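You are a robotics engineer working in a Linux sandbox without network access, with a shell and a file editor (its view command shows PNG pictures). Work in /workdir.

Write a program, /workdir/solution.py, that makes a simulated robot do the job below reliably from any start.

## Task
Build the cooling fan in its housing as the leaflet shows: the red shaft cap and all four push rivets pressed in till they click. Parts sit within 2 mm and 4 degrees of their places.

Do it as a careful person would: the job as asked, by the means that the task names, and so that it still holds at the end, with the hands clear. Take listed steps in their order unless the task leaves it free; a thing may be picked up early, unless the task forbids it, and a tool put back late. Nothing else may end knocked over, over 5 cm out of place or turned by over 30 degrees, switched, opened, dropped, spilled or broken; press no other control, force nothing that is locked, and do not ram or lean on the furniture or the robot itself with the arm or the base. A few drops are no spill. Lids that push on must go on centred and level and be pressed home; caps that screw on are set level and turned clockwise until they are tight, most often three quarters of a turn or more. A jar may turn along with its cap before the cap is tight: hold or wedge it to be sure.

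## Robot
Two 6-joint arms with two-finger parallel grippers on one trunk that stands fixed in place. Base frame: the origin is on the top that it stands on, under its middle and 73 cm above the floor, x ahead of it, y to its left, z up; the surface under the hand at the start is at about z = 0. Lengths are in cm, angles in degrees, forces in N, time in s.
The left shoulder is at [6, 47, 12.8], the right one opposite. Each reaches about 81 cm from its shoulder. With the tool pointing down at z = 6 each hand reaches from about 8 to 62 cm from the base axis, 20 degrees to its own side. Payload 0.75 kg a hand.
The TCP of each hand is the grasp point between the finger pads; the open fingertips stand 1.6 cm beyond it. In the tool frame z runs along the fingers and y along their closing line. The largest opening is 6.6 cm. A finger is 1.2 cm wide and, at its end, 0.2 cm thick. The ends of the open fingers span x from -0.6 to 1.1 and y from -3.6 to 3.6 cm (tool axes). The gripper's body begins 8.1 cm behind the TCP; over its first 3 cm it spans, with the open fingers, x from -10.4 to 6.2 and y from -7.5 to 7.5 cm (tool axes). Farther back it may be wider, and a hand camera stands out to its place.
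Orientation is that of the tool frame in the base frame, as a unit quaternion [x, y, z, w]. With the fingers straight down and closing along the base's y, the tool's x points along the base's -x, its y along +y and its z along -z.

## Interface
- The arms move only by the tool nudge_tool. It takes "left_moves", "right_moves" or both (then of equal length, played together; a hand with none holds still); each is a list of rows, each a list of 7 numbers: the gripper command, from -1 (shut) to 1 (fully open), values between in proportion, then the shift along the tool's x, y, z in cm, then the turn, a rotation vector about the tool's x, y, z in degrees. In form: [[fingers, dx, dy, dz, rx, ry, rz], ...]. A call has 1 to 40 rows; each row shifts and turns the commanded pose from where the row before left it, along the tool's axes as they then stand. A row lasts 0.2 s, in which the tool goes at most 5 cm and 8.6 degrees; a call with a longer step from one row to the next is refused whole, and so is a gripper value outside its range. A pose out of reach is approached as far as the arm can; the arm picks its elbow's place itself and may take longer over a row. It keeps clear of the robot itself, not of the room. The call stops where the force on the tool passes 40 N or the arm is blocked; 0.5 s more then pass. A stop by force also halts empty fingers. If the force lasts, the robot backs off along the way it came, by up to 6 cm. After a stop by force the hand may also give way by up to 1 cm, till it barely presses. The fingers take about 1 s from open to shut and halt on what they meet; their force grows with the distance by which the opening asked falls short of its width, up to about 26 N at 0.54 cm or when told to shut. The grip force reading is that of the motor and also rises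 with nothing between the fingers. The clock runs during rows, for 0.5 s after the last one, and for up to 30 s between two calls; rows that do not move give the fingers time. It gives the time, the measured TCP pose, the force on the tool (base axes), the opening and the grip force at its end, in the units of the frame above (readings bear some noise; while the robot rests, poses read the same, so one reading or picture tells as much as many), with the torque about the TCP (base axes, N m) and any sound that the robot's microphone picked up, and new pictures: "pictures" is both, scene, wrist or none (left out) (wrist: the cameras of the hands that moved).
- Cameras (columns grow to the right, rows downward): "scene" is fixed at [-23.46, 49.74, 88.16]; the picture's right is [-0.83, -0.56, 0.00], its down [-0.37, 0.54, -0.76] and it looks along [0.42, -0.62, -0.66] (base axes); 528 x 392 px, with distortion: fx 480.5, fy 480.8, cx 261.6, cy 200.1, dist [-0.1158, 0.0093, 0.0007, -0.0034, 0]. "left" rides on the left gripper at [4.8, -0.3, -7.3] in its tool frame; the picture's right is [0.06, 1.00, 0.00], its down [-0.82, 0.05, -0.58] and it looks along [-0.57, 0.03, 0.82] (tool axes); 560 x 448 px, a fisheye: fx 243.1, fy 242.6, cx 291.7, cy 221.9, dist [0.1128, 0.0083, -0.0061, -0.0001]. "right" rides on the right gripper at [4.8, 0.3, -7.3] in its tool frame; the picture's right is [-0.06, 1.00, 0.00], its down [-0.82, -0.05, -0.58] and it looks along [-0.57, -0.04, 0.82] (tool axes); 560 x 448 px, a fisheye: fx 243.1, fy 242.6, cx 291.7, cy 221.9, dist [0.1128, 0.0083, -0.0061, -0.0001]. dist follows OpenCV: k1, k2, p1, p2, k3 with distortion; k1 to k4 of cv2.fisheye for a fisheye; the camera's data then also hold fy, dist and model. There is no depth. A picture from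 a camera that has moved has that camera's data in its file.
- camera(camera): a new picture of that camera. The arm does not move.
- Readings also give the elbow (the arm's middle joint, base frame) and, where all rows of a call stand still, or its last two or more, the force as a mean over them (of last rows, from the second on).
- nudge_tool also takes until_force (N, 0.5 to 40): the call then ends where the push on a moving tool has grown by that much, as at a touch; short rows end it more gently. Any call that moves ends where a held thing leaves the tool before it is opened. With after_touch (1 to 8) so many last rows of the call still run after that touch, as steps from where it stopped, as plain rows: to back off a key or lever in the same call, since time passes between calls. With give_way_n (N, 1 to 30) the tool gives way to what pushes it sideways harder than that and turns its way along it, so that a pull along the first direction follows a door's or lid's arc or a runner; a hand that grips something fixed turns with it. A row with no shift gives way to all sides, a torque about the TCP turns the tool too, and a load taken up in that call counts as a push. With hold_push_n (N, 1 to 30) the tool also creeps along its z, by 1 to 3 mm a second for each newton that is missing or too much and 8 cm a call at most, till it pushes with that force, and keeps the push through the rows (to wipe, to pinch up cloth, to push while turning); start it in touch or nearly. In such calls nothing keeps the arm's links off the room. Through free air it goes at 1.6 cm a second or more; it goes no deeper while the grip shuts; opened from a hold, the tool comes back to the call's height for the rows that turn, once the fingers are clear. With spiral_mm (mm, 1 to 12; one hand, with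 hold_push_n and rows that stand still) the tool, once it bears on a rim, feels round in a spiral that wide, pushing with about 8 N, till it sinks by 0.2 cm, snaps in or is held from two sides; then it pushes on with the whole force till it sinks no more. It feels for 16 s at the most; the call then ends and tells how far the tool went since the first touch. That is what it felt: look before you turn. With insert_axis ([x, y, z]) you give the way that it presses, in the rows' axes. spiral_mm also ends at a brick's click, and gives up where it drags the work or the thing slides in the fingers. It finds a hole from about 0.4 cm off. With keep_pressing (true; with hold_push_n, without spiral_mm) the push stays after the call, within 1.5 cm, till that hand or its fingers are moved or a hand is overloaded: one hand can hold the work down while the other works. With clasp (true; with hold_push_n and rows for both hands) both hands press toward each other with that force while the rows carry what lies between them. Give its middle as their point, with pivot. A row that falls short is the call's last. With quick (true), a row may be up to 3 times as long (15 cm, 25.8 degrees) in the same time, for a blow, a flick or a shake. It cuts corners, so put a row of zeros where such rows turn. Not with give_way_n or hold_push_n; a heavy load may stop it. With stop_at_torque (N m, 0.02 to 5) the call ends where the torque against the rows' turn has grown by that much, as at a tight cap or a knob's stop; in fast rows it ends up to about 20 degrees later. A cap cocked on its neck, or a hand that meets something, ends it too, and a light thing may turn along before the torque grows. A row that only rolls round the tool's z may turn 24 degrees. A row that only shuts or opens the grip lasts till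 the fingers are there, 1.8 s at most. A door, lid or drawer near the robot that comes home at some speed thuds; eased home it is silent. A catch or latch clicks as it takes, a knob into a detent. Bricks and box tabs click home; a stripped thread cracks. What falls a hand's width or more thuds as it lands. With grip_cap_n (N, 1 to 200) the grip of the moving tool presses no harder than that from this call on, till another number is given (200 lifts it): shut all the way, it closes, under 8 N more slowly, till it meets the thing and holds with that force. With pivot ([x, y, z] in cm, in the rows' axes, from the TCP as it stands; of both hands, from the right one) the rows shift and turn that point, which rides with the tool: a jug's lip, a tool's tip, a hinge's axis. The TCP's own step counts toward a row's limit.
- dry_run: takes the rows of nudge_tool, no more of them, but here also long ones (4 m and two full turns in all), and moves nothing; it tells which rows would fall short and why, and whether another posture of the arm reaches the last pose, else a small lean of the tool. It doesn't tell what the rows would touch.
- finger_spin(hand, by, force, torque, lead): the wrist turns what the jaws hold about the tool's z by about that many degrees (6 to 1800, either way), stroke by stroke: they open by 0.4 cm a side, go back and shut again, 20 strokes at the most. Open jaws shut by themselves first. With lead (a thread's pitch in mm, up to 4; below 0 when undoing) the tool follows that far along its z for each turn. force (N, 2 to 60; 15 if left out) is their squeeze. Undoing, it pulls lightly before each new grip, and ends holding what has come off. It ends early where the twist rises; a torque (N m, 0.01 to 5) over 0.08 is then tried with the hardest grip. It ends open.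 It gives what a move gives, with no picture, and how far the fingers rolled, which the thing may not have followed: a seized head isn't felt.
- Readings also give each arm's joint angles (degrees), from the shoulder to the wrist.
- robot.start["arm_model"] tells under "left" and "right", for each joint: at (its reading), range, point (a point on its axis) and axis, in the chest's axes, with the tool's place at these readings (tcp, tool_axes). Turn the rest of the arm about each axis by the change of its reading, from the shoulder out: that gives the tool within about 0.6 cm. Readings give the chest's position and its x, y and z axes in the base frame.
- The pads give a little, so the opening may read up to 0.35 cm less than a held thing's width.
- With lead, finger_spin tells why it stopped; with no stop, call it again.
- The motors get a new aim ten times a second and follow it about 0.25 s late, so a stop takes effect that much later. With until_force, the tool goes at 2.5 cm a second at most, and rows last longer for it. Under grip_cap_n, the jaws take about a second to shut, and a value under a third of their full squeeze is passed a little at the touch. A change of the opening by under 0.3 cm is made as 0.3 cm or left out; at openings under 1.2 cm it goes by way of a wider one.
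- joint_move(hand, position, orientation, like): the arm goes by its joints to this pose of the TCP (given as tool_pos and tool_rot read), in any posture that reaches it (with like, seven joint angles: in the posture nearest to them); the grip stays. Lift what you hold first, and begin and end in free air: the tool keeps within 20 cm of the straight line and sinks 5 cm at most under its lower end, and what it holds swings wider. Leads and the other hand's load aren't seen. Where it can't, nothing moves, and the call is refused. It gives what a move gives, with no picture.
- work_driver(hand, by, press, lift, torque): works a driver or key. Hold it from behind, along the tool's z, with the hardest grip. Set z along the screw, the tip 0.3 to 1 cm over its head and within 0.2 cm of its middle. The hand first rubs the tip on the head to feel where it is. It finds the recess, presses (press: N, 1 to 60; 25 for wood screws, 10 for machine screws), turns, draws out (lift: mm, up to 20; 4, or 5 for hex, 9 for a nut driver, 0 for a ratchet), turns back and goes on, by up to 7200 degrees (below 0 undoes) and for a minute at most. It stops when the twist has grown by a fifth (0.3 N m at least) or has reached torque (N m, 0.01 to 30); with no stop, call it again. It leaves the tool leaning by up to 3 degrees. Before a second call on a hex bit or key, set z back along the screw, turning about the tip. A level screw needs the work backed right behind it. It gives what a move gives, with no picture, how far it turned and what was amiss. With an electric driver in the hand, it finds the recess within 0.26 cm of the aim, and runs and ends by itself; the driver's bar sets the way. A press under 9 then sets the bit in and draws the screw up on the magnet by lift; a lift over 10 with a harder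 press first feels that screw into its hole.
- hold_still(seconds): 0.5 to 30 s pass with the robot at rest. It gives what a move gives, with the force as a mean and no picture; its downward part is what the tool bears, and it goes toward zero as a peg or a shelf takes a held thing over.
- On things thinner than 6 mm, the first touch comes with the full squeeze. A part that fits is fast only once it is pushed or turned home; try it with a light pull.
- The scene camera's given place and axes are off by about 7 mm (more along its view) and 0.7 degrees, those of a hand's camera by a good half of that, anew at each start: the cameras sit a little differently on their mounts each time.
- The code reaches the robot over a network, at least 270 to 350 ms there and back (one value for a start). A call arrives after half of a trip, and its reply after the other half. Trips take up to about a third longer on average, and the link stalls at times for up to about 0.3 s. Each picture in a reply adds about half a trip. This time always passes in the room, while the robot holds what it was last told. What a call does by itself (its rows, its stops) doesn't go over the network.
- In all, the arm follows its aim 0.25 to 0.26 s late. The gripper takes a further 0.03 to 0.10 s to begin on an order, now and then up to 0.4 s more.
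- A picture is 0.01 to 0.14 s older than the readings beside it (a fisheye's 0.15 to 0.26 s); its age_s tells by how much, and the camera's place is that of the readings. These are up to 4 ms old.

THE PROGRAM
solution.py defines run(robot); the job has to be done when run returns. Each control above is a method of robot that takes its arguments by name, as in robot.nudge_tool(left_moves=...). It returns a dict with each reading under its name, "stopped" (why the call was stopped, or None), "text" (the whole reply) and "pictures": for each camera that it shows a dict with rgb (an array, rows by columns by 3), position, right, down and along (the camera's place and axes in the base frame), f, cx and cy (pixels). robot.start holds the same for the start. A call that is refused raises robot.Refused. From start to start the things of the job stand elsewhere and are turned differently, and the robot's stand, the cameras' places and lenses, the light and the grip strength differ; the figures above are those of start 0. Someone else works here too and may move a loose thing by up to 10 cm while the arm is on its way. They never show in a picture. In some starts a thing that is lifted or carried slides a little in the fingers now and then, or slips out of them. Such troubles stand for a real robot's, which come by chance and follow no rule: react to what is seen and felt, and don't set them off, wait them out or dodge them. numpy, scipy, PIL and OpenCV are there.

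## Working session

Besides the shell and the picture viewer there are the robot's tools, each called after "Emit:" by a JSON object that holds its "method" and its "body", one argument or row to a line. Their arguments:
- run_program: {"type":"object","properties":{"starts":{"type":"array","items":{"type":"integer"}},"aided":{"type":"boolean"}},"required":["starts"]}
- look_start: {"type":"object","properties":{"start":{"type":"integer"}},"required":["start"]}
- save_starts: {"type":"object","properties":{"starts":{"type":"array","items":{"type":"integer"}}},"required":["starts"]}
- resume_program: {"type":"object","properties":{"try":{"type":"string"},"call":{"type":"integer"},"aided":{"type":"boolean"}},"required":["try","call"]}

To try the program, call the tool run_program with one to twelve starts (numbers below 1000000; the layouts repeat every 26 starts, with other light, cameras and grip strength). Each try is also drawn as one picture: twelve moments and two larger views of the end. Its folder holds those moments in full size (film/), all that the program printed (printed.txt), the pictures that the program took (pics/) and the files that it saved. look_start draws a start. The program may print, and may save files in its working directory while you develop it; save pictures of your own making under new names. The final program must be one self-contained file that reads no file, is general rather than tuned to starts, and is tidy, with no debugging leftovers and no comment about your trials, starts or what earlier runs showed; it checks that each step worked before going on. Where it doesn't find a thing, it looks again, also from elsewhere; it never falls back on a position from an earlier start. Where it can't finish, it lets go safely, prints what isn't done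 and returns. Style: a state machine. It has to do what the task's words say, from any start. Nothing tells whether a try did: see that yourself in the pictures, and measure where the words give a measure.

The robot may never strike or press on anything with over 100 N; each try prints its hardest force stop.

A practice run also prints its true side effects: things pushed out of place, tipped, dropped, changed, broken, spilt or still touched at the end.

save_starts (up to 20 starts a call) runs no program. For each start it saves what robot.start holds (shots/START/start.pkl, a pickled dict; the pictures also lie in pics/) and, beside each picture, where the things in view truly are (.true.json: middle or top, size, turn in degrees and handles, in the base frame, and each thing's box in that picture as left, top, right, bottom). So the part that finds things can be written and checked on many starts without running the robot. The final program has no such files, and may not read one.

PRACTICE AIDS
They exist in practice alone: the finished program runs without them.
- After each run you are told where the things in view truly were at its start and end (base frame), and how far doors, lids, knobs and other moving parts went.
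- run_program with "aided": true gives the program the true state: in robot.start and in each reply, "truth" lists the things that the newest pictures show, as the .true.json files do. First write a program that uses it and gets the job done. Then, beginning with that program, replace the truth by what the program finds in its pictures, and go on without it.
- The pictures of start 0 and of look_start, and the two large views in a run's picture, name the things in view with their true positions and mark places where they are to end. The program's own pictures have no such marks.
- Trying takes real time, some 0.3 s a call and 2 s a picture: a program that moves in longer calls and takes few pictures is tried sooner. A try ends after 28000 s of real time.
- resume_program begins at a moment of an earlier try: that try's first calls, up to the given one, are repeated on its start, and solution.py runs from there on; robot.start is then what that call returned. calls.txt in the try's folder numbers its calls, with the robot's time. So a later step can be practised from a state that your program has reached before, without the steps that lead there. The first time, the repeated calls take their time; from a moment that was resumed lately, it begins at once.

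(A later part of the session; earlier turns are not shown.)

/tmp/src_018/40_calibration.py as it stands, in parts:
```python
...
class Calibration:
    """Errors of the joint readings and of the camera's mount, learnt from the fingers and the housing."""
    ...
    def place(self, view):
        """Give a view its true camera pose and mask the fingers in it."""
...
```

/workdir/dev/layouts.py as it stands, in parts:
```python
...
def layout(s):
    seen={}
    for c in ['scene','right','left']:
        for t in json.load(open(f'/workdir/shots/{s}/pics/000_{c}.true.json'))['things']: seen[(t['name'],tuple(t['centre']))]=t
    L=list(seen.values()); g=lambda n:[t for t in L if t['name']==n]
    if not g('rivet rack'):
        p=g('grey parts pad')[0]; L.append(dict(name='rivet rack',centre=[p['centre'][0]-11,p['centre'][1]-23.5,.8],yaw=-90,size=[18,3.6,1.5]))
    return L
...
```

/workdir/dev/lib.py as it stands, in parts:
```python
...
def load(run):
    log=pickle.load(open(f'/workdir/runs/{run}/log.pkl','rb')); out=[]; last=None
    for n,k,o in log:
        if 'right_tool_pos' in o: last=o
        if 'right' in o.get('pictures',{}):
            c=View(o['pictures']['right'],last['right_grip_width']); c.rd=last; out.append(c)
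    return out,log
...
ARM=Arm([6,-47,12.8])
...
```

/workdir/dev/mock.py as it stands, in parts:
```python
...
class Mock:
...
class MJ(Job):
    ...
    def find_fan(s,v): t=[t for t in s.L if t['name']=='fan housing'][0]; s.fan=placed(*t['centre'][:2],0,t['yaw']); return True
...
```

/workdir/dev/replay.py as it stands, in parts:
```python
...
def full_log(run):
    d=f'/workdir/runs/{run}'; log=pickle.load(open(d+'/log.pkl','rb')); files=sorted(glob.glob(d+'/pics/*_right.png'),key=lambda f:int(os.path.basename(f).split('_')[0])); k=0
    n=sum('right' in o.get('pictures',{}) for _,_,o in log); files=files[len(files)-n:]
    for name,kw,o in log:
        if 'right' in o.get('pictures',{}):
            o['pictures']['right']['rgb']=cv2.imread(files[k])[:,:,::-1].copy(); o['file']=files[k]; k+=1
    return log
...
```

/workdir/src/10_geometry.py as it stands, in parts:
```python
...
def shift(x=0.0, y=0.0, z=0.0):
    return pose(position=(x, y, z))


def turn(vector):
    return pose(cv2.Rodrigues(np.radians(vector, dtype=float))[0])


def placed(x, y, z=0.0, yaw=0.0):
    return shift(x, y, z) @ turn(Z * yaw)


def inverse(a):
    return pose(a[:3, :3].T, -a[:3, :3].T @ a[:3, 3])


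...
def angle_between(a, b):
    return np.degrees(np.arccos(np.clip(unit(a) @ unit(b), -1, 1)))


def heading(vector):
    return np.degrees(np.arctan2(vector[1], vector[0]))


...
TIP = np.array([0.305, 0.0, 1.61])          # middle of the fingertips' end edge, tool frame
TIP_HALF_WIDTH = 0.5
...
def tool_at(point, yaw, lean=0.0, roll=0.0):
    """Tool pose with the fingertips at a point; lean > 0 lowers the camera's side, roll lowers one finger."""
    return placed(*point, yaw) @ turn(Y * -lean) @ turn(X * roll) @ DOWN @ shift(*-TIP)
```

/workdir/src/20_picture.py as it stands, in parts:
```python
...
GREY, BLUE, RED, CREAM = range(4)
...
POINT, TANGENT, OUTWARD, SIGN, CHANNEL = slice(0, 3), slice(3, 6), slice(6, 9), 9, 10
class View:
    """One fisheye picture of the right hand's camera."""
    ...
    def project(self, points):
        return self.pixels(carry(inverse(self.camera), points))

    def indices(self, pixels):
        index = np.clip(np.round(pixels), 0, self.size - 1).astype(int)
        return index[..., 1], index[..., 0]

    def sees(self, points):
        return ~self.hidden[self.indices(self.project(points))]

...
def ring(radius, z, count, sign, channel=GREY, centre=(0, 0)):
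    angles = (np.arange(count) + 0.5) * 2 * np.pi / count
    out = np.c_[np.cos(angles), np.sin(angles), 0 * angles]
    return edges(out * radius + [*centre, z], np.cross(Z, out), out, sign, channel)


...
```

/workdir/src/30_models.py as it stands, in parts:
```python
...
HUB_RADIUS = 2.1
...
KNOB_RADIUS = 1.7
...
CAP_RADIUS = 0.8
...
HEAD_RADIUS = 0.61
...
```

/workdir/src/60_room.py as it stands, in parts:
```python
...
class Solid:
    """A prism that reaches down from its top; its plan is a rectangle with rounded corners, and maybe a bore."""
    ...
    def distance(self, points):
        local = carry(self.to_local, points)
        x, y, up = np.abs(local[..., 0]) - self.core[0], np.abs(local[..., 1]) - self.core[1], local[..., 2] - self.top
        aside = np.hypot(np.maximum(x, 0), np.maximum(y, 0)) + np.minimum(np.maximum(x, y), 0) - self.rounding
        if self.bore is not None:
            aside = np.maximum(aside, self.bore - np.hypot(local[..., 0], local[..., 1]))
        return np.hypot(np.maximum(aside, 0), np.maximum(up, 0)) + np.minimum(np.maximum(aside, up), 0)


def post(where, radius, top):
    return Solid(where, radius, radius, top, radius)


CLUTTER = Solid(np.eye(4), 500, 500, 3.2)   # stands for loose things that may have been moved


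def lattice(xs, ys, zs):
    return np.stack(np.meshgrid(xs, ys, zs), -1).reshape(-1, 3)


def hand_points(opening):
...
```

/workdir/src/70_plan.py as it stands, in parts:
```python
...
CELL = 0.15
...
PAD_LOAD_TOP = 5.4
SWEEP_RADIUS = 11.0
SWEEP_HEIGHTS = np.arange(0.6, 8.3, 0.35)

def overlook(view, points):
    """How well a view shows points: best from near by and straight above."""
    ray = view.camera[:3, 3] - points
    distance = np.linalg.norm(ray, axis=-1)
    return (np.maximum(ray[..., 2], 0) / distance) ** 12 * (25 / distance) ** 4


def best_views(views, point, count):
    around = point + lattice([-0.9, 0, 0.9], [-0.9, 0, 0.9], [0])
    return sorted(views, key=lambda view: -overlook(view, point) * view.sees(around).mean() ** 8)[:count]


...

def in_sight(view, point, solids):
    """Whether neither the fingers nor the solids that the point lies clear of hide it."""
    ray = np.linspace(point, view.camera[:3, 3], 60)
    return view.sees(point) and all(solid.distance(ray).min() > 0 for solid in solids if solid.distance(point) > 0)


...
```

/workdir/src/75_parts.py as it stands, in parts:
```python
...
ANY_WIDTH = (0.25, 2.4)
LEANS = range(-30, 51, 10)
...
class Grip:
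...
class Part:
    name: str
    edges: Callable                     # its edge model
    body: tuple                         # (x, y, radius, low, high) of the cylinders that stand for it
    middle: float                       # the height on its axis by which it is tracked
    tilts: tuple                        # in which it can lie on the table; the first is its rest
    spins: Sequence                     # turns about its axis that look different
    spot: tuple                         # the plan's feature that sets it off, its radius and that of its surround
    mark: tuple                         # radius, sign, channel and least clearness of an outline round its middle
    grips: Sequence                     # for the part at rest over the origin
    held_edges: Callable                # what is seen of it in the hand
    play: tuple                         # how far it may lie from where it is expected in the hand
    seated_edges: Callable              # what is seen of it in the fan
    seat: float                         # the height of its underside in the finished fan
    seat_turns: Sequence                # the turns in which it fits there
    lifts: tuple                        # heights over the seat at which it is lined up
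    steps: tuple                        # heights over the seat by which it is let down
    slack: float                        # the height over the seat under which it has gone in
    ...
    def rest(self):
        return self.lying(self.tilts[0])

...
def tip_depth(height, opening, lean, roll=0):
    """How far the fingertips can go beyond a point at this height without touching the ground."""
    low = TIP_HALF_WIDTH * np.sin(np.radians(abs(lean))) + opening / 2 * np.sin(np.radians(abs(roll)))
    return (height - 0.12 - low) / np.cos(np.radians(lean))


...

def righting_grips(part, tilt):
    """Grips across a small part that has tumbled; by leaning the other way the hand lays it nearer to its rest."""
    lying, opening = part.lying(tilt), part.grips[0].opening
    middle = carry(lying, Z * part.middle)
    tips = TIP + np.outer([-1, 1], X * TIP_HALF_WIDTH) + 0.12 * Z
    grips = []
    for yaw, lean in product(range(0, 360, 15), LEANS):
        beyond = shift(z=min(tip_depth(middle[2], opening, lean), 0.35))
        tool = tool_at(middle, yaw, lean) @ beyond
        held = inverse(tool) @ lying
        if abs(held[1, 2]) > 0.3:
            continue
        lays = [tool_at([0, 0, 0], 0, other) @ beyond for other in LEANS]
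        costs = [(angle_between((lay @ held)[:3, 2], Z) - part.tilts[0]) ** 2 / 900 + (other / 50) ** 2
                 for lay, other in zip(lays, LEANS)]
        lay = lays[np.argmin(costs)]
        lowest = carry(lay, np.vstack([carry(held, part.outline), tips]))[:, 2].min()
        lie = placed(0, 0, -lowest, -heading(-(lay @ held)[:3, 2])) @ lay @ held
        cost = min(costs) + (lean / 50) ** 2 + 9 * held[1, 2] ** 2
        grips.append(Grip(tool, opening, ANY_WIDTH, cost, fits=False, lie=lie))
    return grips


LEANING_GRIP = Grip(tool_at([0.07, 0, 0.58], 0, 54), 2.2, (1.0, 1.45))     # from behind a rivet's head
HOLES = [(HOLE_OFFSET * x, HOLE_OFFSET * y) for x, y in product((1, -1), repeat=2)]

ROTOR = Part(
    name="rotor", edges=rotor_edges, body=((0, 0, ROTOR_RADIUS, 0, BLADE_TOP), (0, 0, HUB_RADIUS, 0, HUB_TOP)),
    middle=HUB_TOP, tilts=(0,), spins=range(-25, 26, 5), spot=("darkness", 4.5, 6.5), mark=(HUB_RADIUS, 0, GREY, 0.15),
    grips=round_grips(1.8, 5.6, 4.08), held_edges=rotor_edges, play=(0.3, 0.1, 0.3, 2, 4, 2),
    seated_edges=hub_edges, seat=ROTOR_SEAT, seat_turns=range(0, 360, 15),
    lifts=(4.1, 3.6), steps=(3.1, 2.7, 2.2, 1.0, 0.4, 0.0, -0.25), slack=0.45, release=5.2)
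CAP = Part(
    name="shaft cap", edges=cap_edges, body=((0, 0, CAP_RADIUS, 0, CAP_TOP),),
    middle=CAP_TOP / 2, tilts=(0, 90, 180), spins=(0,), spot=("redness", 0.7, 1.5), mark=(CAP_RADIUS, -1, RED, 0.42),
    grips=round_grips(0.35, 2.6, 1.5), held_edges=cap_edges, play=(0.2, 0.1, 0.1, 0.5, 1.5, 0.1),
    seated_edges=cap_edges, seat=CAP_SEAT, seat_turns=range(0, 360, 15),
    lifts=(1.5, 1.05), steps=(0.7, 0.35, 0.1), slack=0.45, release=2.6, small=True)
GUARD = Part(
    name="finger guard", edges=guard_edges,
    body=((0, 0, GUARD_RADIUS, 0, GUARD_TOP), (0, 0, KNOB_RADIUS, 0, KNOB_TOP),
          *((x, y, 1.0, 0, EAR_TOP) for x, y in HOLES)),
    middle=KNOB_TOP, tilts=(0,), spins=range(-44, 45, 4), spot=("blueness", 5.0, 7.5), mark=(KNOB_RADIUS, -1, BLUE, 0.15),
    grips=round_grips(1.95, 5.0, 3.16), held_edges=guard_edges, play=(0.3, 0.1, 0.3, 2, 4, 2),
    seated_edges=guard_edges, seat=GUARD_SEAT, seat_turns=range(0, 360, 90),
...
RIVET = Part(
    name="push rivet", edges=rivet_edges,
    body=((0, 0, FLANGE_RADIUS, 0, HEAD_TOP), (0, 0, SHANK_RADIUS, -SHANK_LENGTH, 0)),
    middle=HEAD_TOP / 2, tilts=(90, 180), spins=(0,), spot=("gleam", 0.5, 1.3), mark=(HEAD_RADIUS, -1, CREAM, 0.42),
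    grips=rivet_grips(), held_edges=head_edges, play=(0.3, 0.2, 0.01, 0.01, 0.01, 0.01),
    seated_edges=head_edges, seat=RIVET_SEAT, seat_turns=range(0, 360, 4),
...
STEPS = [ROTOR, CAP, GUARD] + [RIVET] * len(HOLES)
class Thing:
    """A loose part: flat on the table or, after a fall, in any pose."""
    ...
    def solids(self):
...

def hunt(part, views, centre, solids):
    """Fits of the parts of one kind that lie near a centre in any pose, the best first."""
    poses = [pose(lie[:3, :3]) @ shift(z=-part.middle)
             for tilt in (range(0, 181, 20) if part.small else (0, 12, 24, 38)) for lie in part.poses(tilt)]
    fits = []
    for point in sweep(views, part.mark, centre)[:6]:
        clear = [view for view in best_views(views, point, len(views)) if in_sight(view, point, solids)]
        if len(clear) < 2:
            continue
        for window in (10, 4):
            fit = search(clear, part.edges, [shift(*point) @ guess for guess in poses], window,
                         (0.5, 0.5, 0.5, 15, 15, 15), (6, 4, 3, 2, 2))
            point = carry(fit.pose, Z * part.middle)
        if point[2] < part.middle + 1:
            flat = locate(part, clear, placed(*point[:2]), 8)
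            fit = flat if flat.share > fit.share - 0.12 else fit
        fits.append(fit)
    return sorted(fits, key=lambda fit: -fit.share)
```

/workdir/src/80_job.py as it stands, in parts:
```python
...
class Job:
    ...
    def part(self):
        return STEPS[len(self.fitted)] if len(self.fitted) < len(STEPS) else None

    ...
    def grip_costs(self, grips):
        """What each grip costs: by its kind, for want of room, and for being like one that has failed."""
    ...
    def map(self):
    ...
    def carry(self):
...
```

```bash
cd /workdir; cat > dev/hunts.py <<'EOF'
exec(open('/workdir/dev/lib.py').read())
PARTS={p.name:p for p in STEPS}
_L={}
def hunt_case(run,k):
    h=pickle.load(open(f'/workdir/runs/{run}/hunt{k:02d}.pkl','rb'))
    if run not in _L: _L.clear(); _L[run]=full_log(run)
    c=Calibration(ARM,h['cal'][0]); c.mount,c.offsets=h['cal'][1:]
    pics=[o for _,_,o in _L[run][:h['calls']+1] if 'right' in o.get('pictures',{})][-h['n']:]
    h['views']=[c.place(View(o['pictures']['right'],o['right_grip_width'])) for o in pics]
    S=[]
    for d in h['solids']: s=Solid.__new__(Solid); s.__dict__.update(d); S.append(s)
    h['solids']=S; h['part']=PARTS[h['part']]; h['c']=c; return h
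if __name__=='__main__' and len(sys.argv)>1 and sys.argv[1]=='list':
    for f in sorted(glob.glob('/workdir/runs/019*/hunt*.pkl')):
        h=pickle.load(open(f,'rb')); d=h['centre']-h['fan'][:2,3]
        t=[(p,t) for p,t in h['true'] if np.linalg.norm(p[:2]-d)<11 and not (abs(p[2]-4)<.2 and t<3 and h['part']=='push rivet')]
        print(f.split('/')[-2][9:],f[-6:-4],h['part'].split()[-1][:3],h['calls'],d.round(),' '.join('(%.1f %.1f %.1f|%d)'%(*p,a) for p,a in t)[:110])
EOF
python dev/hunts.py list | awk '{k=$1" "$3" "$5$6$7$8; if(!(k in s)){s[k]=1; print}}' | cut -c1-130
```

```text
0 00 rot 106 [ 4. -8.] (6.9 -13.1 1.2|0)
0 01 cap 185 [-2. -1.] (-7.9 -3.5 0.8|87)
0 03 cap 265 [0. 0.] (-7.9 -3.5 0.8|87)
0 04 cap 285 [-9. -3.] (-7.9 -3.5 0.8|87)
0 05 cap 304 [-7.  8.] 
0 08 cap 399 [-8. -4.] (-7.9 -3.5 0.8|87)
0 09 cap 419 [-6.  8.] 
0 11 cap 496 [ 0. -0.] (-7.9 -3.5 0.8|87)
0 18 cap 717 [-2. -0.] (-7.9 -3.5 0.8|87)
13 00 rot 111 [ -1. -10.] (-1.4 -14.3 1.2|0)
13 01 cap 190 [-4. -1.] (-7.3 -2.7 0.6|0)
13 02 cap 232 [ -7. -12.] (-7.2 -13.9 0.6|180)
13 03 cap 277 [-0. -0.] (0.1 -0.0 4.7|180)
13 04 gua 395 [  4. -11.] (2.9 -13.9 3.1|19)
13 05 riv 476 [5. 5.] (7.1 3.7 0.7|90)
13 06 riv 601 [-5.  5.] (-4.8 9.4 1.1|180)
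13 07 riv 756 [-0.  0.] (-4.8 9.5 1.1|180) (7.2 3.9 0.7|90)
13 08 riv 825 [ 0. -0.] (-4.8 9.5 1.1|180) (7.2 3.9 0.7|90)
13 09 riv 902 [-0. -0.] (-4.7 9.5 1.1|180) (7.2 3.9 0.7|90)
13 10 riv 921 [ 7. 10.] (7.2 3.9 0.7|90)
13 11 riv 946 [ 2. 13.] (-4.7 9.5 1.1|180) (7.2 3.9 0.7|90)
13 12 riv 971 [-5.  9.] (-4.7 9.5 1.1|180)
13 13 riv 1012 [ -6. -11.] (1.7 -16.8 0.7|90)
13 14 riv 1051 [  2. -16.] (2.0 -16.4 0.7|90)
13 15 riv 1139 [-8. 17.] 
13 17 riv 1232 [0. 0.] (7.2 4.0 0.7|90)
13 18 riv 1294 [ 6. -7.] (7.2 4.0 0.7|90)
13 20 riv 1347 [ 0. -0.] (7.2 4.0 0.7|90)
13 21 riv 1365 [ 19. -36.] 
13 22 riv 1391 [ 16. -28.] 
13 26 riv 1594 [ 17. -23.] 
2 00 rot 107 [-0. -0.] (0.2 -4.8 5.1|3)
2 01 cap 182 [-12.   2.] (-16.5 1.8 2.1|0)
2 02 cap 224 [-0. -0.] (-2.8 -4.0 2.1|96)
2 04 cap 304 [-0.  0.] (-2.8 -4.0 2.1|96)
2 05 cap 325 [-20.  11.] 
2 06 cap 349 [ 4. 11.] 
2 09 cap 447 [-13.  11.] 
2 10 cap 468 [ 9. 11.] 
2 13 cap 569 [-6. 11.] 
2 14 cap 595 [-3. 11.] 
2 17 cap 699 [16. 11.] 
2 18 cap 720 [-7. 11.] 
2 20 cap 799 [0. 0.] (-2.8 -4.0 2.1|96)
3 00 rot 167 [-0. -0.] (-0.4 -4.4 5.0|3)
3 01 cap 246 [  2. -12.] (1.9 -16.9 0.6|0)
3 02 cap 287 [-0. -0.] (0.3 -1.1 4.0|0)
3 04 gua 425 [-0. -0.] (-1.4 0.5 5.2|0)
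3 05 riv 516 [5. 3.] (7.4 1.5 0.7|90)
3 06 riv 555 [12. -3.] (7.4 1.5 0.7|90)
3 07 riv 714 [4. 6.] (4.3 5.5 4.6|74) (7.2 1.4 0.7|90)
3 08 riv 791 [4. 6.] (4.5 5.2 4.5|68) (7.3 1.2 0.7|90)
3 09 riv 895 [4. 6.] (4.5 5.3 4.8|91) (7.3 1.2 0.7|90)
3 10 riv 1000 [4. 7.] (5.8 3.7 4.5|63) (7.4 0.4 0.7|90)
5 00 rot 105 [-2. -8.] (-3.3 -13.5 1.2|0)
5 01 cap 181 [-0. -1.] (-0.8 -0.5 4.2|90)
5 02 cap 242 [-2. -4.] 
9 00 rot 111 [-0. -0.] (-0.4 -0.4 4.9|27)
9 01 cap 191 [-0. -1.] (0.1 0.0 4.1|0)
9 02 gua 259 [ -6. -16.] (-7.3 -21.1 1.4|0)
9 03 riv 355 [4. 3.] 
9 04 riv 466 [-5.  5.] (-6.0 7.5 0.7|90)
9 05 riv 508 [-8.  7.] (-7.8 7.2 0.7|90)
9 06 riv 614 [-13.  13.] 
9 07 riv 661 [ -9. -20.] (-10.2 -19.3 0.7|90)
9 08 riv 760 [-0. -0.] 
9 09 riv 828 [-0.  0.] 
9 10 riv 895 [0. 0.] 
9 11 riv 914 [-5.  7.] 
9 12 riv 986 [ 0. -0.] 
9 14 riv 1091 [-2. -4.] 
9 15 riv 1111 [ 7. -6.] 
9 16 riv 1147 [ 13. -10.] 
9 18 riv 1258 [ 14. -13.] 
9 19 riv 1304 [ 17. -20.] 
```

View /workdir/start0/pics/000_scene.png

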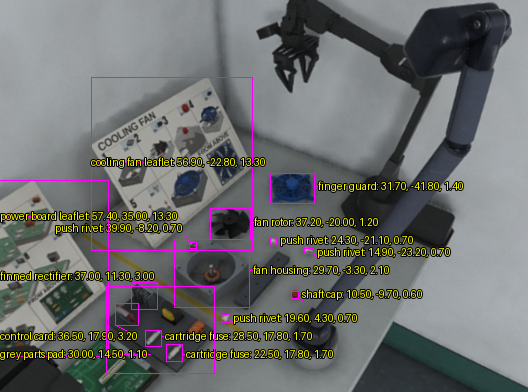

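```bash
cd /workdir; cp -r src /tmp/src_019; python - <<'EOF'
import re
p='src/60_room.py'; s=open(p).read()
s=s.replace('''        return np.hypot(np.maximum(aside, 0), np.maximum(up, 0)) + np.minimum(np.maximum(aside, up), 0)

''','''        return np.hypot(np.maximum(aside, 0), np.maximum(up, 0)) + np.minimum(np.maximum(aside, up), 0)

    def blocks(self, eyes, points):
        """Whether it hides the points from the eyes."""
        start = carry(self.to_local, points)
        ray, half = carry(self.to_local, eyes) - start + 1e-9, self.core + 0.7 * self.rounding
        low, high = (np.r_[-half, -100] - start) / ray, (np.r_[half, self.top] - start) / ray
        enter, leave = np.minimum(low, high).max(-1), np.maximum(low, high).min(-1)
        hidden = np.maximum(enter, 0) < np.minimum(leave, 1)
        if self.bore is not None:
            hidden &= (enter > 0) | (np.linalg.norm((start + ray * leave[..., None])[..., :2], axis=-1) > self.bore)
        return hidden

''',1)
open(p,'w').write(s)
EOF
cat > dev/sw1.py <<'EOF'
exec(open('/workdir/dev/hunts.py').read())
def sweep2(views, part, centre, screens, supports):
    radius, sign, channel, least = part.mark
    steps = np.arange(-SWEEP_RADIUS - radius, SWEEP_RADIUS + radius, CELL)
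    grid = np.stack(np.meshgrid(centre[0] + steps, centre[1] + steps, SWEEP_HEIGHTS, indexing="ij"), -1)
    votes, voters, tint,grey, n = 0, 0, 0, 0,0
    for view in views:
        index = view.indices(view.project(grid))
        image = view.channels[channel] / ndimage.gaussian_filter(0.3 + 0.7 * view.channels[GREY], 3)
        image, clear = ndimage.gaussian_filter(image, 1)[index], ~view.hidden[index]
        for s in screens: clear &= ~s.blocks(view.camera[:3,3],grid)
        tint=tint+ndimage.gaussian_filter(view.channels[channel],2)[index]*clear; grey=grey+ndimage.gaussian_filter(view.channels[GREY],2)[index]*clear; n=n+clear
        slope_x, slope_y = np.gradient(ndimage.gaussian_filter(image, (0.6, 0.6, 0)), axis=(0, 1))
        for x, y, _ in ring(1, 0, 16, 0)[:, POINT].tolist():
            across, along = slope_x * x + slope_y * y, slope_x * y - slope_y * x
            vote = (sign * across if sign else np.abs(across) - np.abs(along)) / np.hypot(np.hypot(across, along), 0.04)
            back = -round(radius * x / CELL), -round(radius * y / CELL)
            votes, voters = votes + np.roll(vote * clear, back, (0, 1)), voters + np.roll(clear, back, (0, 1))
    score = votes / (voters + 24)
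    gap=np.min([grid[...,2]]+[s.distance(grid) for s in supports],0)
    score*=(gap<(1.8 if part.small else 6))*(n>0)
    best = score.max(2)
    peaks = np.argwhere((best == ndimage.maximum_filter(best, int(1.6 / CELL))) & (best > 0.15))
    peaks = sorted(map(tuple, peaks), key=lambda peak: -best[peak])
    out=[]
    for p in peaks[:10]:
        k=p+(score[p].argmax(),); out.append((grid[k],score[k],tint[k]/n[k],grey[k]/n[k],n[k]))
    return out
res={}
for a in sys.argv[1:]:
    r,ks=a.split(':')
    for k in ks.split(','):
        h=hunt_case('019_start'+r,int(k)); S=h['solids']; t0=time.time()
        screens=[s for s in S if s.bore or s.top==0 or s.top==PAD_LOAD_TOP]; supports=[s for s in S if s.top not in (0,PAD_LOAD_TOP)]
        out=sweep2(h['views'],h['part'],h['centre'],screens,supports); L=[]
        for p,sc,t,g,n in out:
            q=p-h['fan'][:3,3]; d=min([np.linalg.norm((q-u)[:2]) for u,_ in h['true']]+[9]); fit=min(np.linalg.norm(carry(inverse(h['fan']),p)[:2]-o) for o in HOLES)<.6
            L.append(('F' if fit and d<1.2 else '*' if d<1.2 else '')+'%.2f/%.1f/%d'%(sc,t,n))
        print(r,k,h['part'].name[-3:],'%.0fs'%(time.time()-t0),' '.join(L[:8]),flush=True)
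EOF
(python dev/sw1.py 13:1,2,3,5,6,7,10,11,12,13,14,21,22 0:1,5 2:1,2,6 > /tmp/o1 & python dev/sw1.py 3:1,2,5,6,7,8,9,10 9:1,3,4,5,6,7,8,15,16 5:1 > /tmp/o2; wait; cat /tmp/o1 /tmp/o2)
```

```text
13 1 cap 2s *0.76/0.7/5 0.27/0.1/5 0.27/0.1/5 0.27/0.1/5 0.25/0.1/5 0.24/0.1/3 0.24/0.1/4 0.23/0.1/5
13 2 cap 2s *0.76/0.3/6 0.16/0.0/5 0.15/0.0/4
13 3 cap 2s *0.71/0.3/6 0.30/0.2/4 0.30/0.2/5 0.30/0.1/5 0.30/0.2/5 0.29/0.1/5 0.29/0.1/5 0.28/0.2/3
13 5 vet 2s 0.46/0.6/6 0.45/0.5/6 0.44/0.6/6 0.43/0.7/5 0.42/-0.0/4 0.42/-0.0/4 0.40/-0.0/6 0.37/0.2/6
13 6 vet 2s F0.46/1.3/3 *0.44/0.9/5 0.42/0.2/2 0.40/0.0/6 0.40/0.1/4 0.40/-0.0/6 0.39/0.6/6 0.38/0.2/2
13 7 vet 2s F0.70/1.5/6 F0.62/1.4/5 0.43/0.1/2 0.40/0.6/6 0.40/-0.0/6 0.38/0.2/1 0.38/0.2/5 0.38/0.1/6
13 10 vet 2s F0.71/1.3/6 *0.49/0.8/5 *0.45/0.6/3 0.43/1.2/6 0.41/-0.1/6 0.40/0.7/2 0.38/0.6/6 0.37/-0.1/4
13 11 vet 2s F0.63/1.4/6 F0.60/1.5/3 *0.56/0.8/5 0.40/-0.0/4 0.40/-0.0/4 0.39/1.2/6 0.38/-0.2/3 0.36/-0.1/4
13 12 vet 2s F0.70/1.4/6 *0.56/0.9/6 F0.54/1.3/5 0.47/-0.0/4 0.39/0.0/4 0.38/-0.0/6 0.37/0.0/5 0.37/0.0/3
13 13 vet 2s *0.58/1.2/6 0.45/0.0/1 0.42/0.2/1 0.39/0.3/6 0.38/-0.2/1 0.38/0.1/1 0.37/0.1/1 0.37/0.1/3
13 14 vet 2s *0.63/1.4/6 0.33/0.5/4 0.27/0.3/3 0.24/0.1/4 0.23/0.5/4 0.23/0.5/3 0.22/0.8/3 0.21/0.4/4
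13 21 vet 2s 0.43/1.3/6 0.31/0.8/1 0.31/1.4/6 0.31/0.3/6 0.31/1.4/6 0.29/0.4/6 0.29/0.4/6 0.29/0.8/1
13 22 vet 3s 0.29/1.2/1 0.19/1.3/1 0.17/0.9/2 0.15/0.9/2 0.15/1.2/1
0 1 cap 3s *0.73/0.7/5 0.34/0.2/5 0.33/0.1/5 0.30/0.2/5 0.29/0.1/3 0.22/0.1/4 0.21/0.1/2 0.20/0.2/4
0 5 cap 2s *0.54/0.7/3 0.38/0.1/6 0.37/0.2/6 0.37/0.2/6 0.31/0.2/6 0.30/0.1/5 0.26/0.1/5 0.26/0.1/6
2 1 cap 2s *0.76/0.8/6 0.34/0.1/5 0.30/0.2/5 0.29/0.1/5 0.29/0.1/5 0.29/0.2/5 0.28/0.1/5 0.28/0.1/4
2 2 cap 2s *0.74/0.6/6 0.25/0.1/5 0.24/0.1/6 0.24/0.1/6 0.24/0.2/5 0.24/0.1/5 0.23/0.1/6 0.23/0.1/6
2 6 cap 2s 0.34/0.1/6 0.33/0.1/6 0.32/0.2/6 0.32/0.2/6 0.32/0.2/6 0.32/0.2/6 0.32/0.2/6 0.31/0.2/6
3 1 cap 3s *0.78/0.8/6 0.19/0.1/6
3 2 cap 3s *0.76/0.8/6 0.29/0.1/5 0.29/0.1/4 0.29/0.2/3 0.29/0.1/5 0.25/0.2/3 0.21/0.1/3
3 5 vet 3s 0.52/0.0/6 0.41/0.7/4 0.41/-0.0/4 0.40/0.4/4 0.39/0.6/6 0.39/0.1/6 0.39/0.3/6 0.38/0.4/5
3 6 vet 3s *0.39/0.6/3 0.38/0.6/3 0.38/0.4/6 0.38/0.6/3 0.37/0.1/4 0.36/0.0/4 0.35/0.0/3 0.35/0.0/4
3 7 vet 3s 0.62/1.4/6 0.43/-0.0/6 0.42/-0.0/6 0.41/0.0/6 0.41/1.4/5 0.40/-0.1/6 0.39/-0.0/4 0.39/-0.0/5
3 8 vet 3s 0.58/1.3/6 0.45/1.3/6 0.42/-0.0/6 0.42/0.0/6 0.40/0.5/5 0.38/0.7/5 0.38/0.0/4 0.37/-0.0/4
3 9 vet 3s 0.60/1.5/6 0.49/1.3/5 0.44/0.0/6 0.41/0.1/6 0.41/-0.0/5 *0.41/0.7/6 0.40/-0.0/5 0.40/-0.0/4
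3 10 vet 3s 0.54/1.3/6 0.49/-0.0/6 0.46/1.3/5 *0.39/0.5/6 0.38/-0.1/6 0.38/0.8/6 0.37/-0.1/4 0.36/0.6/5
9 1 cap 2s *0.73/0.8/6 0.39/0.3/5 0.33/0.1/5 0.31/0.1/3 0.30/0.2/5 0.29/0.1/3 0.29/0.2/4 0.28/0.2/5
9 3 vet 2s 0.50/0.7/6 0.49/0.6/6 0.45/0.6/6 0.44/1.0/4 0.44/0.1/4 0.44/0.7/6 0.42/0.2/3 0.42/1.3/4
9 4 vet 2s *0.59/1.1/4 F0.58/1.3/2 0.54/0.7/6 0.45/-0.1/5 0.43/-0.0/6 0.43/-0.0/5 0.42/-0.1/6 0.41/-0.0/6
9 5 vet 2s *0.59/1.1/5 0.46/0.7/6 0.45/-0.0/4 0.44/-0.1/6 0.43/-0.1/5 0.43/-0.0/6 0.41/-0.0/4 0.40/-0.0/4
9 6 vet 2s F0.60/1.3/4 0.36/0.2/2 0.34/0.1/3 0.34/0.1/4 0.32/0.4/5 0.30/0.9/2 0.30/0.5/4 0.30/0.9/6
9 7 vet 2s *0.59/1.3/6 0.31/0.5/6 0.20/0.5/4 0.19/0.5/6 0.19/1.0/3 0.19/0.9/5 0.18/0.7/5 0.18/0.9/5
9 8 vet 2s F0.74/1.5/6 F0.70/1.4/5 F0.67/1.4/6 0.45/0.6/6 0.42/0.0/6 0.41/0.7/6 0.41/0.3/4 0.41/0.3/4
9 15 vet 2s F0.73/1.4/6 0.53/0.9/5 0.44/0.7/4 *0.43/1.1/4 0.39/-0.0/6 0.39/0.6/6 0.39/0.5/6 0.38/0.6/5
9 16 vet 2s F0.73/1.2/6 0.42/0.0/4 0.40/0.1/4 0.37/0.2/5 0.34/0.2/1 0.33/0.4/4 0.33/0.3/1 0.31/-0.0/4
5 1 cap 2s *0.69/0.8/6 0.30/0.1/6 0.28/0.1/6 0.27/0.1/4 0.27/0.1/5 0.27/0.1/3 0.22/0.1/3 0.17/0.1/6
```

```bash
cd /workdir; python - <<'EOF'
p='src/70_plan.py'; s=open(p).read()
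i=s.index('def in_sight(')
s=s[:i]+'''def in_sight(view, points, screens):
    """Which points neither the fingers nor any of these solids hide."""
    return view.sees(points) & ~np.any([solid.blocks(view.camera[:3, 3], points) for solid in screens], axis=0)


def drop(points, supports):
    """How far points are from the table or from the nearest of these solids."""
    return np.min([points[..., 2], *(solid.distance(points) for solid in supports)], axis=0)


def sweep(views, mark, centre, screens, supports):
    """The points in space near a centre round which the views show a part's mark, the clearest first."""
    steps = np.arange(-SWEEP_RADIUS - mark.radius, SWEEP_RADIUS + mark.radius, CELL)
    grid = np.stack(np.meshgrid(centre[0] + steps, centre[1] + steps, SWEEP_HEIGHTS, indexing="ij"), -1)
    votes, voters, tint = 0, 0, 0
    for view in views:
        index, clear = view.indices(view.project(grid)), in_sight(view, grid, screens)
        image = view.channels[mark.channel] / ndimage.gaussian_filter(0.3 + 0.7 * view.channels[GREY], 3)
        image = ndimage.gaussian_filter(ndimage.gaussian_filter(image, 1)[index], (0.6, 0.6, 0))
        slope_x, slope_y = np.gradient(image, axis=(0, 1))
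        tint += clear * (ndimage.gaussian_filter(view.channels[mark.channel], 2)[index] - mark.tint)
        for x, y, _ in ring(1, 0, 16, 0)[:, POINT].tolist():
            across, along = slope_x * x + slope_y * y, slope_x * y - slope_y * x
            vote = mark.sign * across if mark.sign else np.abs(across) - np.abs(along)
            back = -round(mark.radius * x / CELL), -round(mark.radius * y / CELL)
            votes += np.roll(clear * vote / np.hypot(np.hypot(across, along), 0.04), back, (0, 1))
            voters += np.roll(clear, back, (0, 1))
    score = votes / (voters + 24) * (tint > 0) * (drop(grid, supports) < mark.height)
    best = score.max(2)
    peaks = np.argwhere((best == ndimage.maximum_filter(best, int(1.6 / CELL))) & (best > mark.clearness))
    peaks = sorted(map(tuple, peaks), key=lambda peak: -best[peak])
    return [grid[peak][score[peak].argmax()] for peak in peaks]
'''
s=s.replace('''def overlook(view, points):''','''@dataclass(frozen=True)
class Mark:
    """The round outline by which a part is picked out, however it lies."""
    radius: float
    sign: int
    channel: int
    clearness: float                    # the least share of it that shows
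    height: float                       # the most by which its middle stands over what the part lies on
    tint: float = -1.0                  # the channel's least value in its middle


def overlook(view, points):''',1)
open(p,'w').write(s)

p='src/75_parts.py'; s=open(p).read()
s=s.replace("    mark: tuple                         # radius, sign, channel and least clearness of an outline round its middle\n","    mark: Mark\n")
s=s.replace("spot=(\"darkness\", 4.5, 6.5), mark=(HUB_RADIUS, 0, GREY, 0.15),","spot=(\"darkness\", 4.5, 6.5),\n    mark=Mark(HUB_RADIUS, 0, GREY, 0.15, 6),")
s=s.replace("spot=(\"redness\", 0.7, 1.5), mark=(CAP_RADIUS, -1, RED, 0.42),","spot=(\"redness\", 0.7, 1.5),\n    mark=Mark(CAP_RADIUS, -1, RED, 0.42, 1.8, 0.15),")
s=s.replace("spot=(\"blueness\", 5.0, 7.5), mark=(KNOB_RADIUS, -1, BLUE, 0.15),","spot=(\"blueness\", 5.0, 7.5),\n    mark=Mark(KNOB_RADIUS, -1, BLUE, 0.15, 6),")
s=s.replace("spot=(\"gleam\", 0.5, 1.3), mark=(HEAD_RADIUS, -1, CREAM, 0.42),","spot=(\"gleam\", 0.5, 1.3),\n    mark=Mark(HEAD_RADIUS, -1, CREAM, 0.33, 2.1, 0.45),")
s=s.replace('''def hunt(part, views, centre, solids):''','''def hunt(part, views, centre, screens, supports):''')
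s=s.replace('''    for point in sweep(views, part.mark, centre)[:6]:
        clear = [view for view in best_views(views, point, len(views)) if in_sight(view, point, solids)]''','''    for point in sweep(views, part.mark, centre, screens, supports)[:8]:
        clear = [view for view in best_views(views, point, len(views)) if in_sight(view, point, screens)][:6]''')
i=s.index('def righting_grips'); j=s.index('LEANING_GRIP =')
s=s[:i]+'''def righting_grips(part, tilt):
    """Grips on a small part that has tumbled; by leaning the other way the hand lays it nearer to its rest."""
    lying = part.lying(tilt)
    middle = carry(lying, Z * part.middle)
    lays = np.array([tool_at([0, 0, 0], 0, lean) for lean in LEANS])
    grips = []
    for yaw, lean, roll, aside in product(range(0, 360, 15), LEANS, (0, 10, -10), (0, 0.3, -0.3)):
        tool = tool_at(middle, yaw, lean, roll) @ shift(aside)
        across = carry(inverse(tool) @ lying, part.outline)[:, 1]
        opening = round((np.ptp(across) + 1) / 0.3) * 0.3
        depth = min(tip_depth((tool @ shift(*TIP))[2, 3], opening, lean, roll), 0.35)
        if depth < -0.05:
            continue
        tool = tool @ shift(0, (across.min() + across.max()) / 2, depth)
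        held = inverse(tool) @ lying
        misses = np.degrees(np.arccos(np.clip((lays @ held)[:, 2, 2], -1, 1))) - part.tilts[0]
        costs = np.abs(misses) / 45 + (np.array(LEANS) / 50) ** 2
        laid = lays[costs.argmin()] @ held
        lowest = min(carry(laid, part.outline)[:, 2].min(), -0.12 - TIP_HALF_WIDTH * abs(lays[costs.argmin()][2, 0]))
        askew = min(held[1, 2] ** 2, 1 - held[1, 2] ** 2)
        cost = costs.min() - abs(tilt - part.tilts[0]) / 90 + 9 * askew + (lean / 50) ** 2 + (roll / 12) ** 2 + 2 * abs(aside)
        grips.append(Grip(tool, opening, ANY_WIDTH, cost, fits=False, lie=placed(0, 0, -lowest, -heading(-laid[:3, 2])) @ laid))
    return grips


'''+s[j:]
open(p,'w').write(s)
EOF
cat > /tmp/t.py <<'EOF'
exec(open('/workdir/dev/lib.py').read())
for part,tilt in ((CAP,90),(CAP,180),(CAP,40),(RIVET,180),(RIVET,65),(RIVET,20)):
    t0=time.time(); G=righting_grips(part,tilt); G.sort(key=lambda g:g.cost)
    print(part.name,tilt,len(G),'%.1fs'%(time.time()-t0),sorted({round(g.opening,1) for g in G}))
    for g in G[:1]+G[4:5]+G[20:21]+G[100:101]+G[300:301]:
        h=inverse(g.tool)@part.lying(tilt)
        print('   cost %.2f op %.1f lean %.0f axis.y %.2f tip %s -> lay tilt %.0f lean %.0f'%(g.cost,g.opening,angle_between(g.tool[:3,2],-Z),h[1,2],carry(g.tool,TIP),angle_between(g.lie[:3,2],Z),angle_between((g.lie@inverse(h))[:3,2],-Z)))
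EOF
python /tmp/t.py
```

```text
shaft cap 90 1848 0.2s [2.1, 2.4, 2.7, 3.0]
   cost 0.39 op 2.7 lean 30 axis.y 0.00 tip [ 0.17 -0.    0.49] -> lay tilt 30 lean 30
   cost 0.44 op 2.7 lean 40 axis.y 0.00 tip [ 0.22 -0.    0.53] -> lay tilt 20 lean 30
   cost 1.01 op 2.7 lean 20 axis.y 0.00 tip [ 0.4  -0.    0.57] -> lay tilt 40 lean 30
   cost 1.56 op 2.7 lean 10 axis.y 0.00 tip [-0.36 -0.    0.5 ] -> lay tilt 70 lean 30
   cost 2.05 op 2.7 lean 10 axis.y -0.25 tip [-0.02 -0.06  0.45] -> lay tilt 64 lean 30
shaft cap 180 1416 0.1s [2.7]
   cost 1.39 op 2.7 lean 30 axis.y -0.00 tip [0.1  0.03 0.37] -> lay tilt 120 lean 30
   cost 1.39 op 2.7 lean 30 axis.y 0.00 tip [0.1  0.03 0.37] -> lay tilt 120 lean 30
   cost 1.39 op 2.7 lean 30 axis.y 0.00 tip [-0.07  0.07  0.37] -> lay tilt 120 lean 30
   cost 1.44 op 2.7 lean 40 axis.y 0.00 tip [0.05 0.08 0.44] -> lay tilt 110 lean 30
   cost 1.99 op 2.7 lean 30 axis.y -0.00 tip [-0.31  0.31  0.4 ] -> lay tilt 120 lean 30
shaft cap 40 1896 0.2s [2.7, 3.0]
   cost -0.12 op 2.7 lean 20 axis.y 0.00 tip [ 0.12 -0.    0.6 ] -> lay tilt 0 lean 20
   cost -0.04 op 2.7 lean 30 axis.y 0.00 tip [ 0.17 -0.    0.63] -> lay tilt 0 lean 10
   cost 0.42 op 2.7 lean 30 axis.y -0.17 tip [ 0.17 -0.05  0.63] -> lay tilt 10 lean 10
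   cost 1.00 op 2.7 lean 22 axis.y -0.16 tip [0.12 0.06 0.61] -> lay tilt 14 lean 10
   cost 1.62 op 3.0 lean 22 axis.y 0.30 tip [ 0.13 -0.04  0.61] -> lay tilt 17 lean 10
push rivet 180 1248 0.1s [2.4]
   cost 0.39 op 2.4 lean 30 axis.y -0.00 tip [0.04 0.01 0.37] -> lay tilt 120 lean 30
   cost 0.39 op 2.4 lean 30 axis.y 0.00 tip [0.04 0.01 0.37] -> lay tilt 120 lean 30
   cost 0.39 op 2.4 lean 30 axis.y 0.00 tip [-0.03  0.03  0.37] -> lay tilt 120 lean 30
   cost 0.44 op 2.4 lean 40 axis.y 0.00 tip [0.   0.01 0.44] -> lay tilt 110 lean 30
   cost 1.01 op 2.4 lean 20 axis.y -0.00 tip [-0.13  0.23  0.29] -> lay tilt 130 lean 30
push rivet 65 1896 0.2s [2.4, 2.7, 3.0, 3.3]
   cost -0.09 op 2.4 lean 10 axis.y 0.00 tip [-0.06 -0.    0.55] -> lay tilt 85 lean 10
   cost -0.01 op 2.4 lean 0 axis.y 0.00 tip [-0.   -0.    0.54] -> lay tilt 85 lean 20
   cost 0.50 op 2.4 lean 0 axis.y 0.23 tip [0.   0.   0.54] -> lay tilt 84 lean 20
   cost 1.08 op 2.4 lean 20 axis.y -0.23 tip [0.12 0.03 0.56] -> lay tilt 75 lean 30
   cost 1.80 op 2.4 lean 31 axis.y -0.09 tip [ 0.18 -0.01  0.59] -> lay tilt 63 lean 30
push rivet 20 1944 0.2s [2.4, 2.7]
   cost 0.16 op 2.4 lean 30 axis.y 0.00 tip [-0.17 -0.    1.3 ] -> lay tilt 80 lean 30
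   cost 0.22 op 2.4 lean 40 axis.y 0.00 tip [-0.22 -0.    1.34] -> lay tilt 90 lean 30
   cost 0.37 op 2.4 lean 10 axis.y 0.09 tip [-0.06  0.02  1.26] -> lay tilt 60 lean 30
   cost 0.91 op 2.4 lean 40 axis.y -0.09 tip [0.   0.   1.15] -> lay tilt 89 lean 30
   cost 1.33 op 2.4 lean 10 axis.y -0.24 tip [0.04 0.04 1.26] -> lay tilt 28 lean 20
```

```bash
cd /workdir; python - <<'EOF'
p='src/75_parts.py'; s=open(p).read()
i=s.index('def righting_grips'); j=s.index('LEANING_GRIP =')
s=s[:i]+'''def righting_grips(part, tilt):
    """Grips on a small part that has tumbled; by leaning the other way the hand lays it nearer to its rest."""
    lying = part.lying(tilt)
    middle = carry(lying, Z * part.middle)
    lays = np.array([tool_at([0, 0, 0], 0, lean) for lean in LEANS])
    left_over = max(abs(tilt - part.tilts[0]) - 90, 0)      # a quarter turn is the most that one grip can do
    grips = []
    for yaw, lean, roll, aside in product(range(0, 360, 15), LEANS, (0, 10, -10), (0, 0.3, -0.3)):
        tool = tool_at(middle, yaw, lean, roll) @ shift(aside)
        across = carry(inverse(tool) @ lying, part.outline)[:, 1]
        opening = 0.3 * round((np.ptp(across) + 1) / 0.3)
        depth = min(tip_depth(carry(tool, TIP)[2], opening, lean, roll), 0.35)
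        if depth < -0.05:
            continue
        tool = tool @ shift(0, (across.min() + across.max()) / 2, depth)
        held = inverse(tool) @ lying
        short = np.abs(np.degrees(np.arccos(np.clip((lays @ held)[:, 2, 2], -1, 1))) - part.tilts[0]) - left_over
        costs = 2.5 * (1 - np.exp(-(short / 35) ** 2)) + (np.array(LEANS) / 70) ** 2
        lay = lays[costs.argmin()]
        laid = lay @ held
        lowest = min(carry(laid, part.outline)[:, 2].min(), -0.12 - TIP_HALF_WIDTH * abs(lay[2, 0]))
        askew = min(held[1, 2] ** 2, 1 - held[1, 2] ** 2)
        cost = costs.min() + 9 * askew + (lean / 70) ** 2 + (roll / 12) ** 2 + 2 * abs(aside)
        grips.append(Grip(tool, opening, ANY_WIDTH, cost, False, placed(0, 0, -lowest, -heading(-laid[:3, 2])) @ laid))
    return grips


'''+s[j:]
open(p,'w').write(s)
EOF
python /tmp/t.py | awk 'NR%6==1||NR%6==2||NR%6==4'
cat > dev/mock2.py <<'EOF'
"""how often a small part that has fallen beside the housing can be gripped"""
import sys; A=sys.argv[1:]; sys.argv=sys.argv[:1]
exec(open('/workdir/dev/mock.py').read())
rng=np.random.default_rng(1)
def setup(n):
    r=Mock(n); J=MJ(r); r.job=J; J.L=layout(n); J.find_fan(0); J.map(); return J
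if A and A[0]=='walls':
  for n in map(int,A[1:]):
    J=setup(n); J.fitted=[ROTOR,CAP,GUARD]; J.loose=[]; out=[]
    for side in range(4):
        cs=[]
        for k in range(4):
            for _ in range(200):
                w=J.fan@turn(Z*(90*side-round(heading(J.fan[:3,0])/90)*90))@placed(6.2+rng.uniform(.6,2),rng.uniform(-6,6),0,rng.uniform(0,360))@RIVET.rest
                if min(s.distance(carry(w,RIVET.outline)).min() for s in J.solids())>0: break
            J.thing=Thing(RIVET,w); cs.append(J.grip_costs(J.thing.grips()).min())
        out.append(' '.join('%4.1f'%c for c in cs))
    print(n,J.fan[:2,3].round(),'|'.join(out),flush=True)
EOF
cd dev; (python mock2.py walls 0 1 2 3 4 5 6 7 > /tmp/o1 & python mock2.py walls 9 11 13 14 16 19 22 24 > /tmp/o2; wait; cat /tmp/o1 /tmp/o2)
```

```text
shaft cap 90 1848 0.2s [2.1, 2.4, 2.7, 3.0]
   cost 0.89 op 2.7 lean 50 axis.y 0.00 tip [ 0.27 -0.    0.57] -> lay tilt 10 lean 30
   cost 1.88 op 2.7 lean 30 axis.y -0.26 tip [0.17 0.05 0.49] -> lay tilt 18 lean 50
shaft cap 180 1416 0.1s [2.7]
   cost 0.89 op 2.7 lean 50 axis.y 0.00 tip [ 0.06 -0.    0.5 ] -> lay tilt 100 lean 30
   cost 0.89 op 2.7 lean 30 axis.y 0.00 tip [ 0.03 -0.1   0.37] -> lay tilt 100 lean 50
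shaft cap 40 1896 0.2s [2.7, 3.0]
   cost 0.16 op 2.7 lean 20 axis.y 0.00 tip [ 0.12 -0.    0.6 ] -> lay tilt 0 lean 20
   cost 0.64 op 2.7 lean 30 axis.y -0.17 tip [0.17 0.05 0.63] -> lay tilt 10 lean 10
push rivet 180 1248 0.1s [2.4]
   cost 0.89 op 2.4 lean 30 axis.y 0.00 tip [ 0.04 -0.01  0.37] -> lay tilt 100 lean 50
   cost 0.89 op 2.4 lean 30 axis.y -0.00 tip [-0.02  0.04  0.37] -> lay tilt 100 lean 50
push rivet 65 1896 0.2s [2.4, 2.7, 3.0, 3.3]
   cost 0.09 op 2.4 lean 10 axis.y 0.00 tip [-0.06 -0.    0.55] -> lay tilt 85 lean 10
   cost 0.64 op 2.4 lean 0 axis.y -0.23 tip [ 0.   -0.    0.54] -> lay tilt 84 lean 20
push rivet 20 1944 0.2s [2.4, 2.7]
   cost 0.51 op 2.4 lean 30 axis.y 0.00 tip [-0.17 -0.    1.3 ] -> lay tilt 90 lean 40
   cost 0.82 op 2.4 lean 10 axis.y 0.09 tip [-0.06 -0.02  1.26] -> lay tilt 79 lean 50
0 [30. -3.]  2.7  1.1  0.5 16.2| inf  5.8  1.9  9.2| 4.2  9.9  6.4  6.7| 6.5  0.4  7.8  2.3
1 [ 36. -10.]  inf  1.3  2.3  2.8| 8.7  1.8  5.7  1.9| 5.2  8.4  2.2  7.7| 1.8  2.8 16.0  2.0
2 [36. -7.]  inf  5.1  6.2  inf| inf  inf  4.1  inf| 0.7  1.4  3.2  1.2| 1.6  3.0  1.1  2.1
3 [33. -9.]  3.0  3.3  2.6  5.8| 1.6  1.1  9.7  2.4| 0.8  2.2  0.4  6.4| 2.3  2.8  0.7  4.4
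4 [35. -3.]  inf  inf  inf  inf| 3.0  2.9  inf  9.4| 1.7  2.8  1.8  1.9| 1.0  2.2  2.5 10.1
5 [36. -3.]  inf 10.8  5.1  inf| inf  4.7  5.1  1.8| 3.6  1.2  1.9  0.7| 1.6  2.5  2.2  1.3
6 [ 37. -11.]  9.7  3.9  inf  8.9| 0.3  1.9  4.5  4.5| 2.2  1.3  2.0  9.4| 1.8  0.7  2.7  1.5
7 [30. -7.]  5.9 10.8  1.2  2.0| 5.3 13.8  1.4  1.9| 9.5  3.9 11.3  4.4| 6.7  2.1  1.0  3.2
9 [40. -0.]  inf  6.5  inf  inf| inf  inf  inf  inf| 0.3  inf  2.2  9.3| 0.5  1.1  1.8  7.1
11 [38. -3.]  inf  inf  inf  inf| 7.8  inf 11.4  4.8|16.4  2.2  1.2  1.3| 2.5 11.4  2.1  2.7
13 [43. -6.]  6.8  inf  inf  inf| 6.6  inf  2.6  inf| 1.2  1.8  2.1  1.3| 1.4  3.4  1.6  0.8
14 [43. -3.]  inf  inf  inf  inf| inf  inf  inf  inf| 2.0  0.7  1.2  1.8| 1.0  1.4  6.2  0.8
16 [35. -5.]  8.4  9.4  3.9  2.5| 7.6  3.6  7.2  1.3| 1.1  2.4  9.2 11.3| 2.7  1.4  inf  2.6
19 [30. -1.]  1.3  1.2  3.2  6.4| 5.2  inf  inf  inf| 6.4 11.3  4.4  8.4| 2.3  0.6  1.6  3.4
22 [39. -3.]  inf  3.0  2.0  7.0|14.9  inf  6.4 17.1| 1.5  3.0  7.6  1.1| 2.2  2.9  7.8  1.5
24 [37. -4.]  5.6  inf  5.1  inf| 3.1 10.9  inf  9.7| 0.9  1.2  2.4  2.2| 6.3 17.2  2.5  3.0
```

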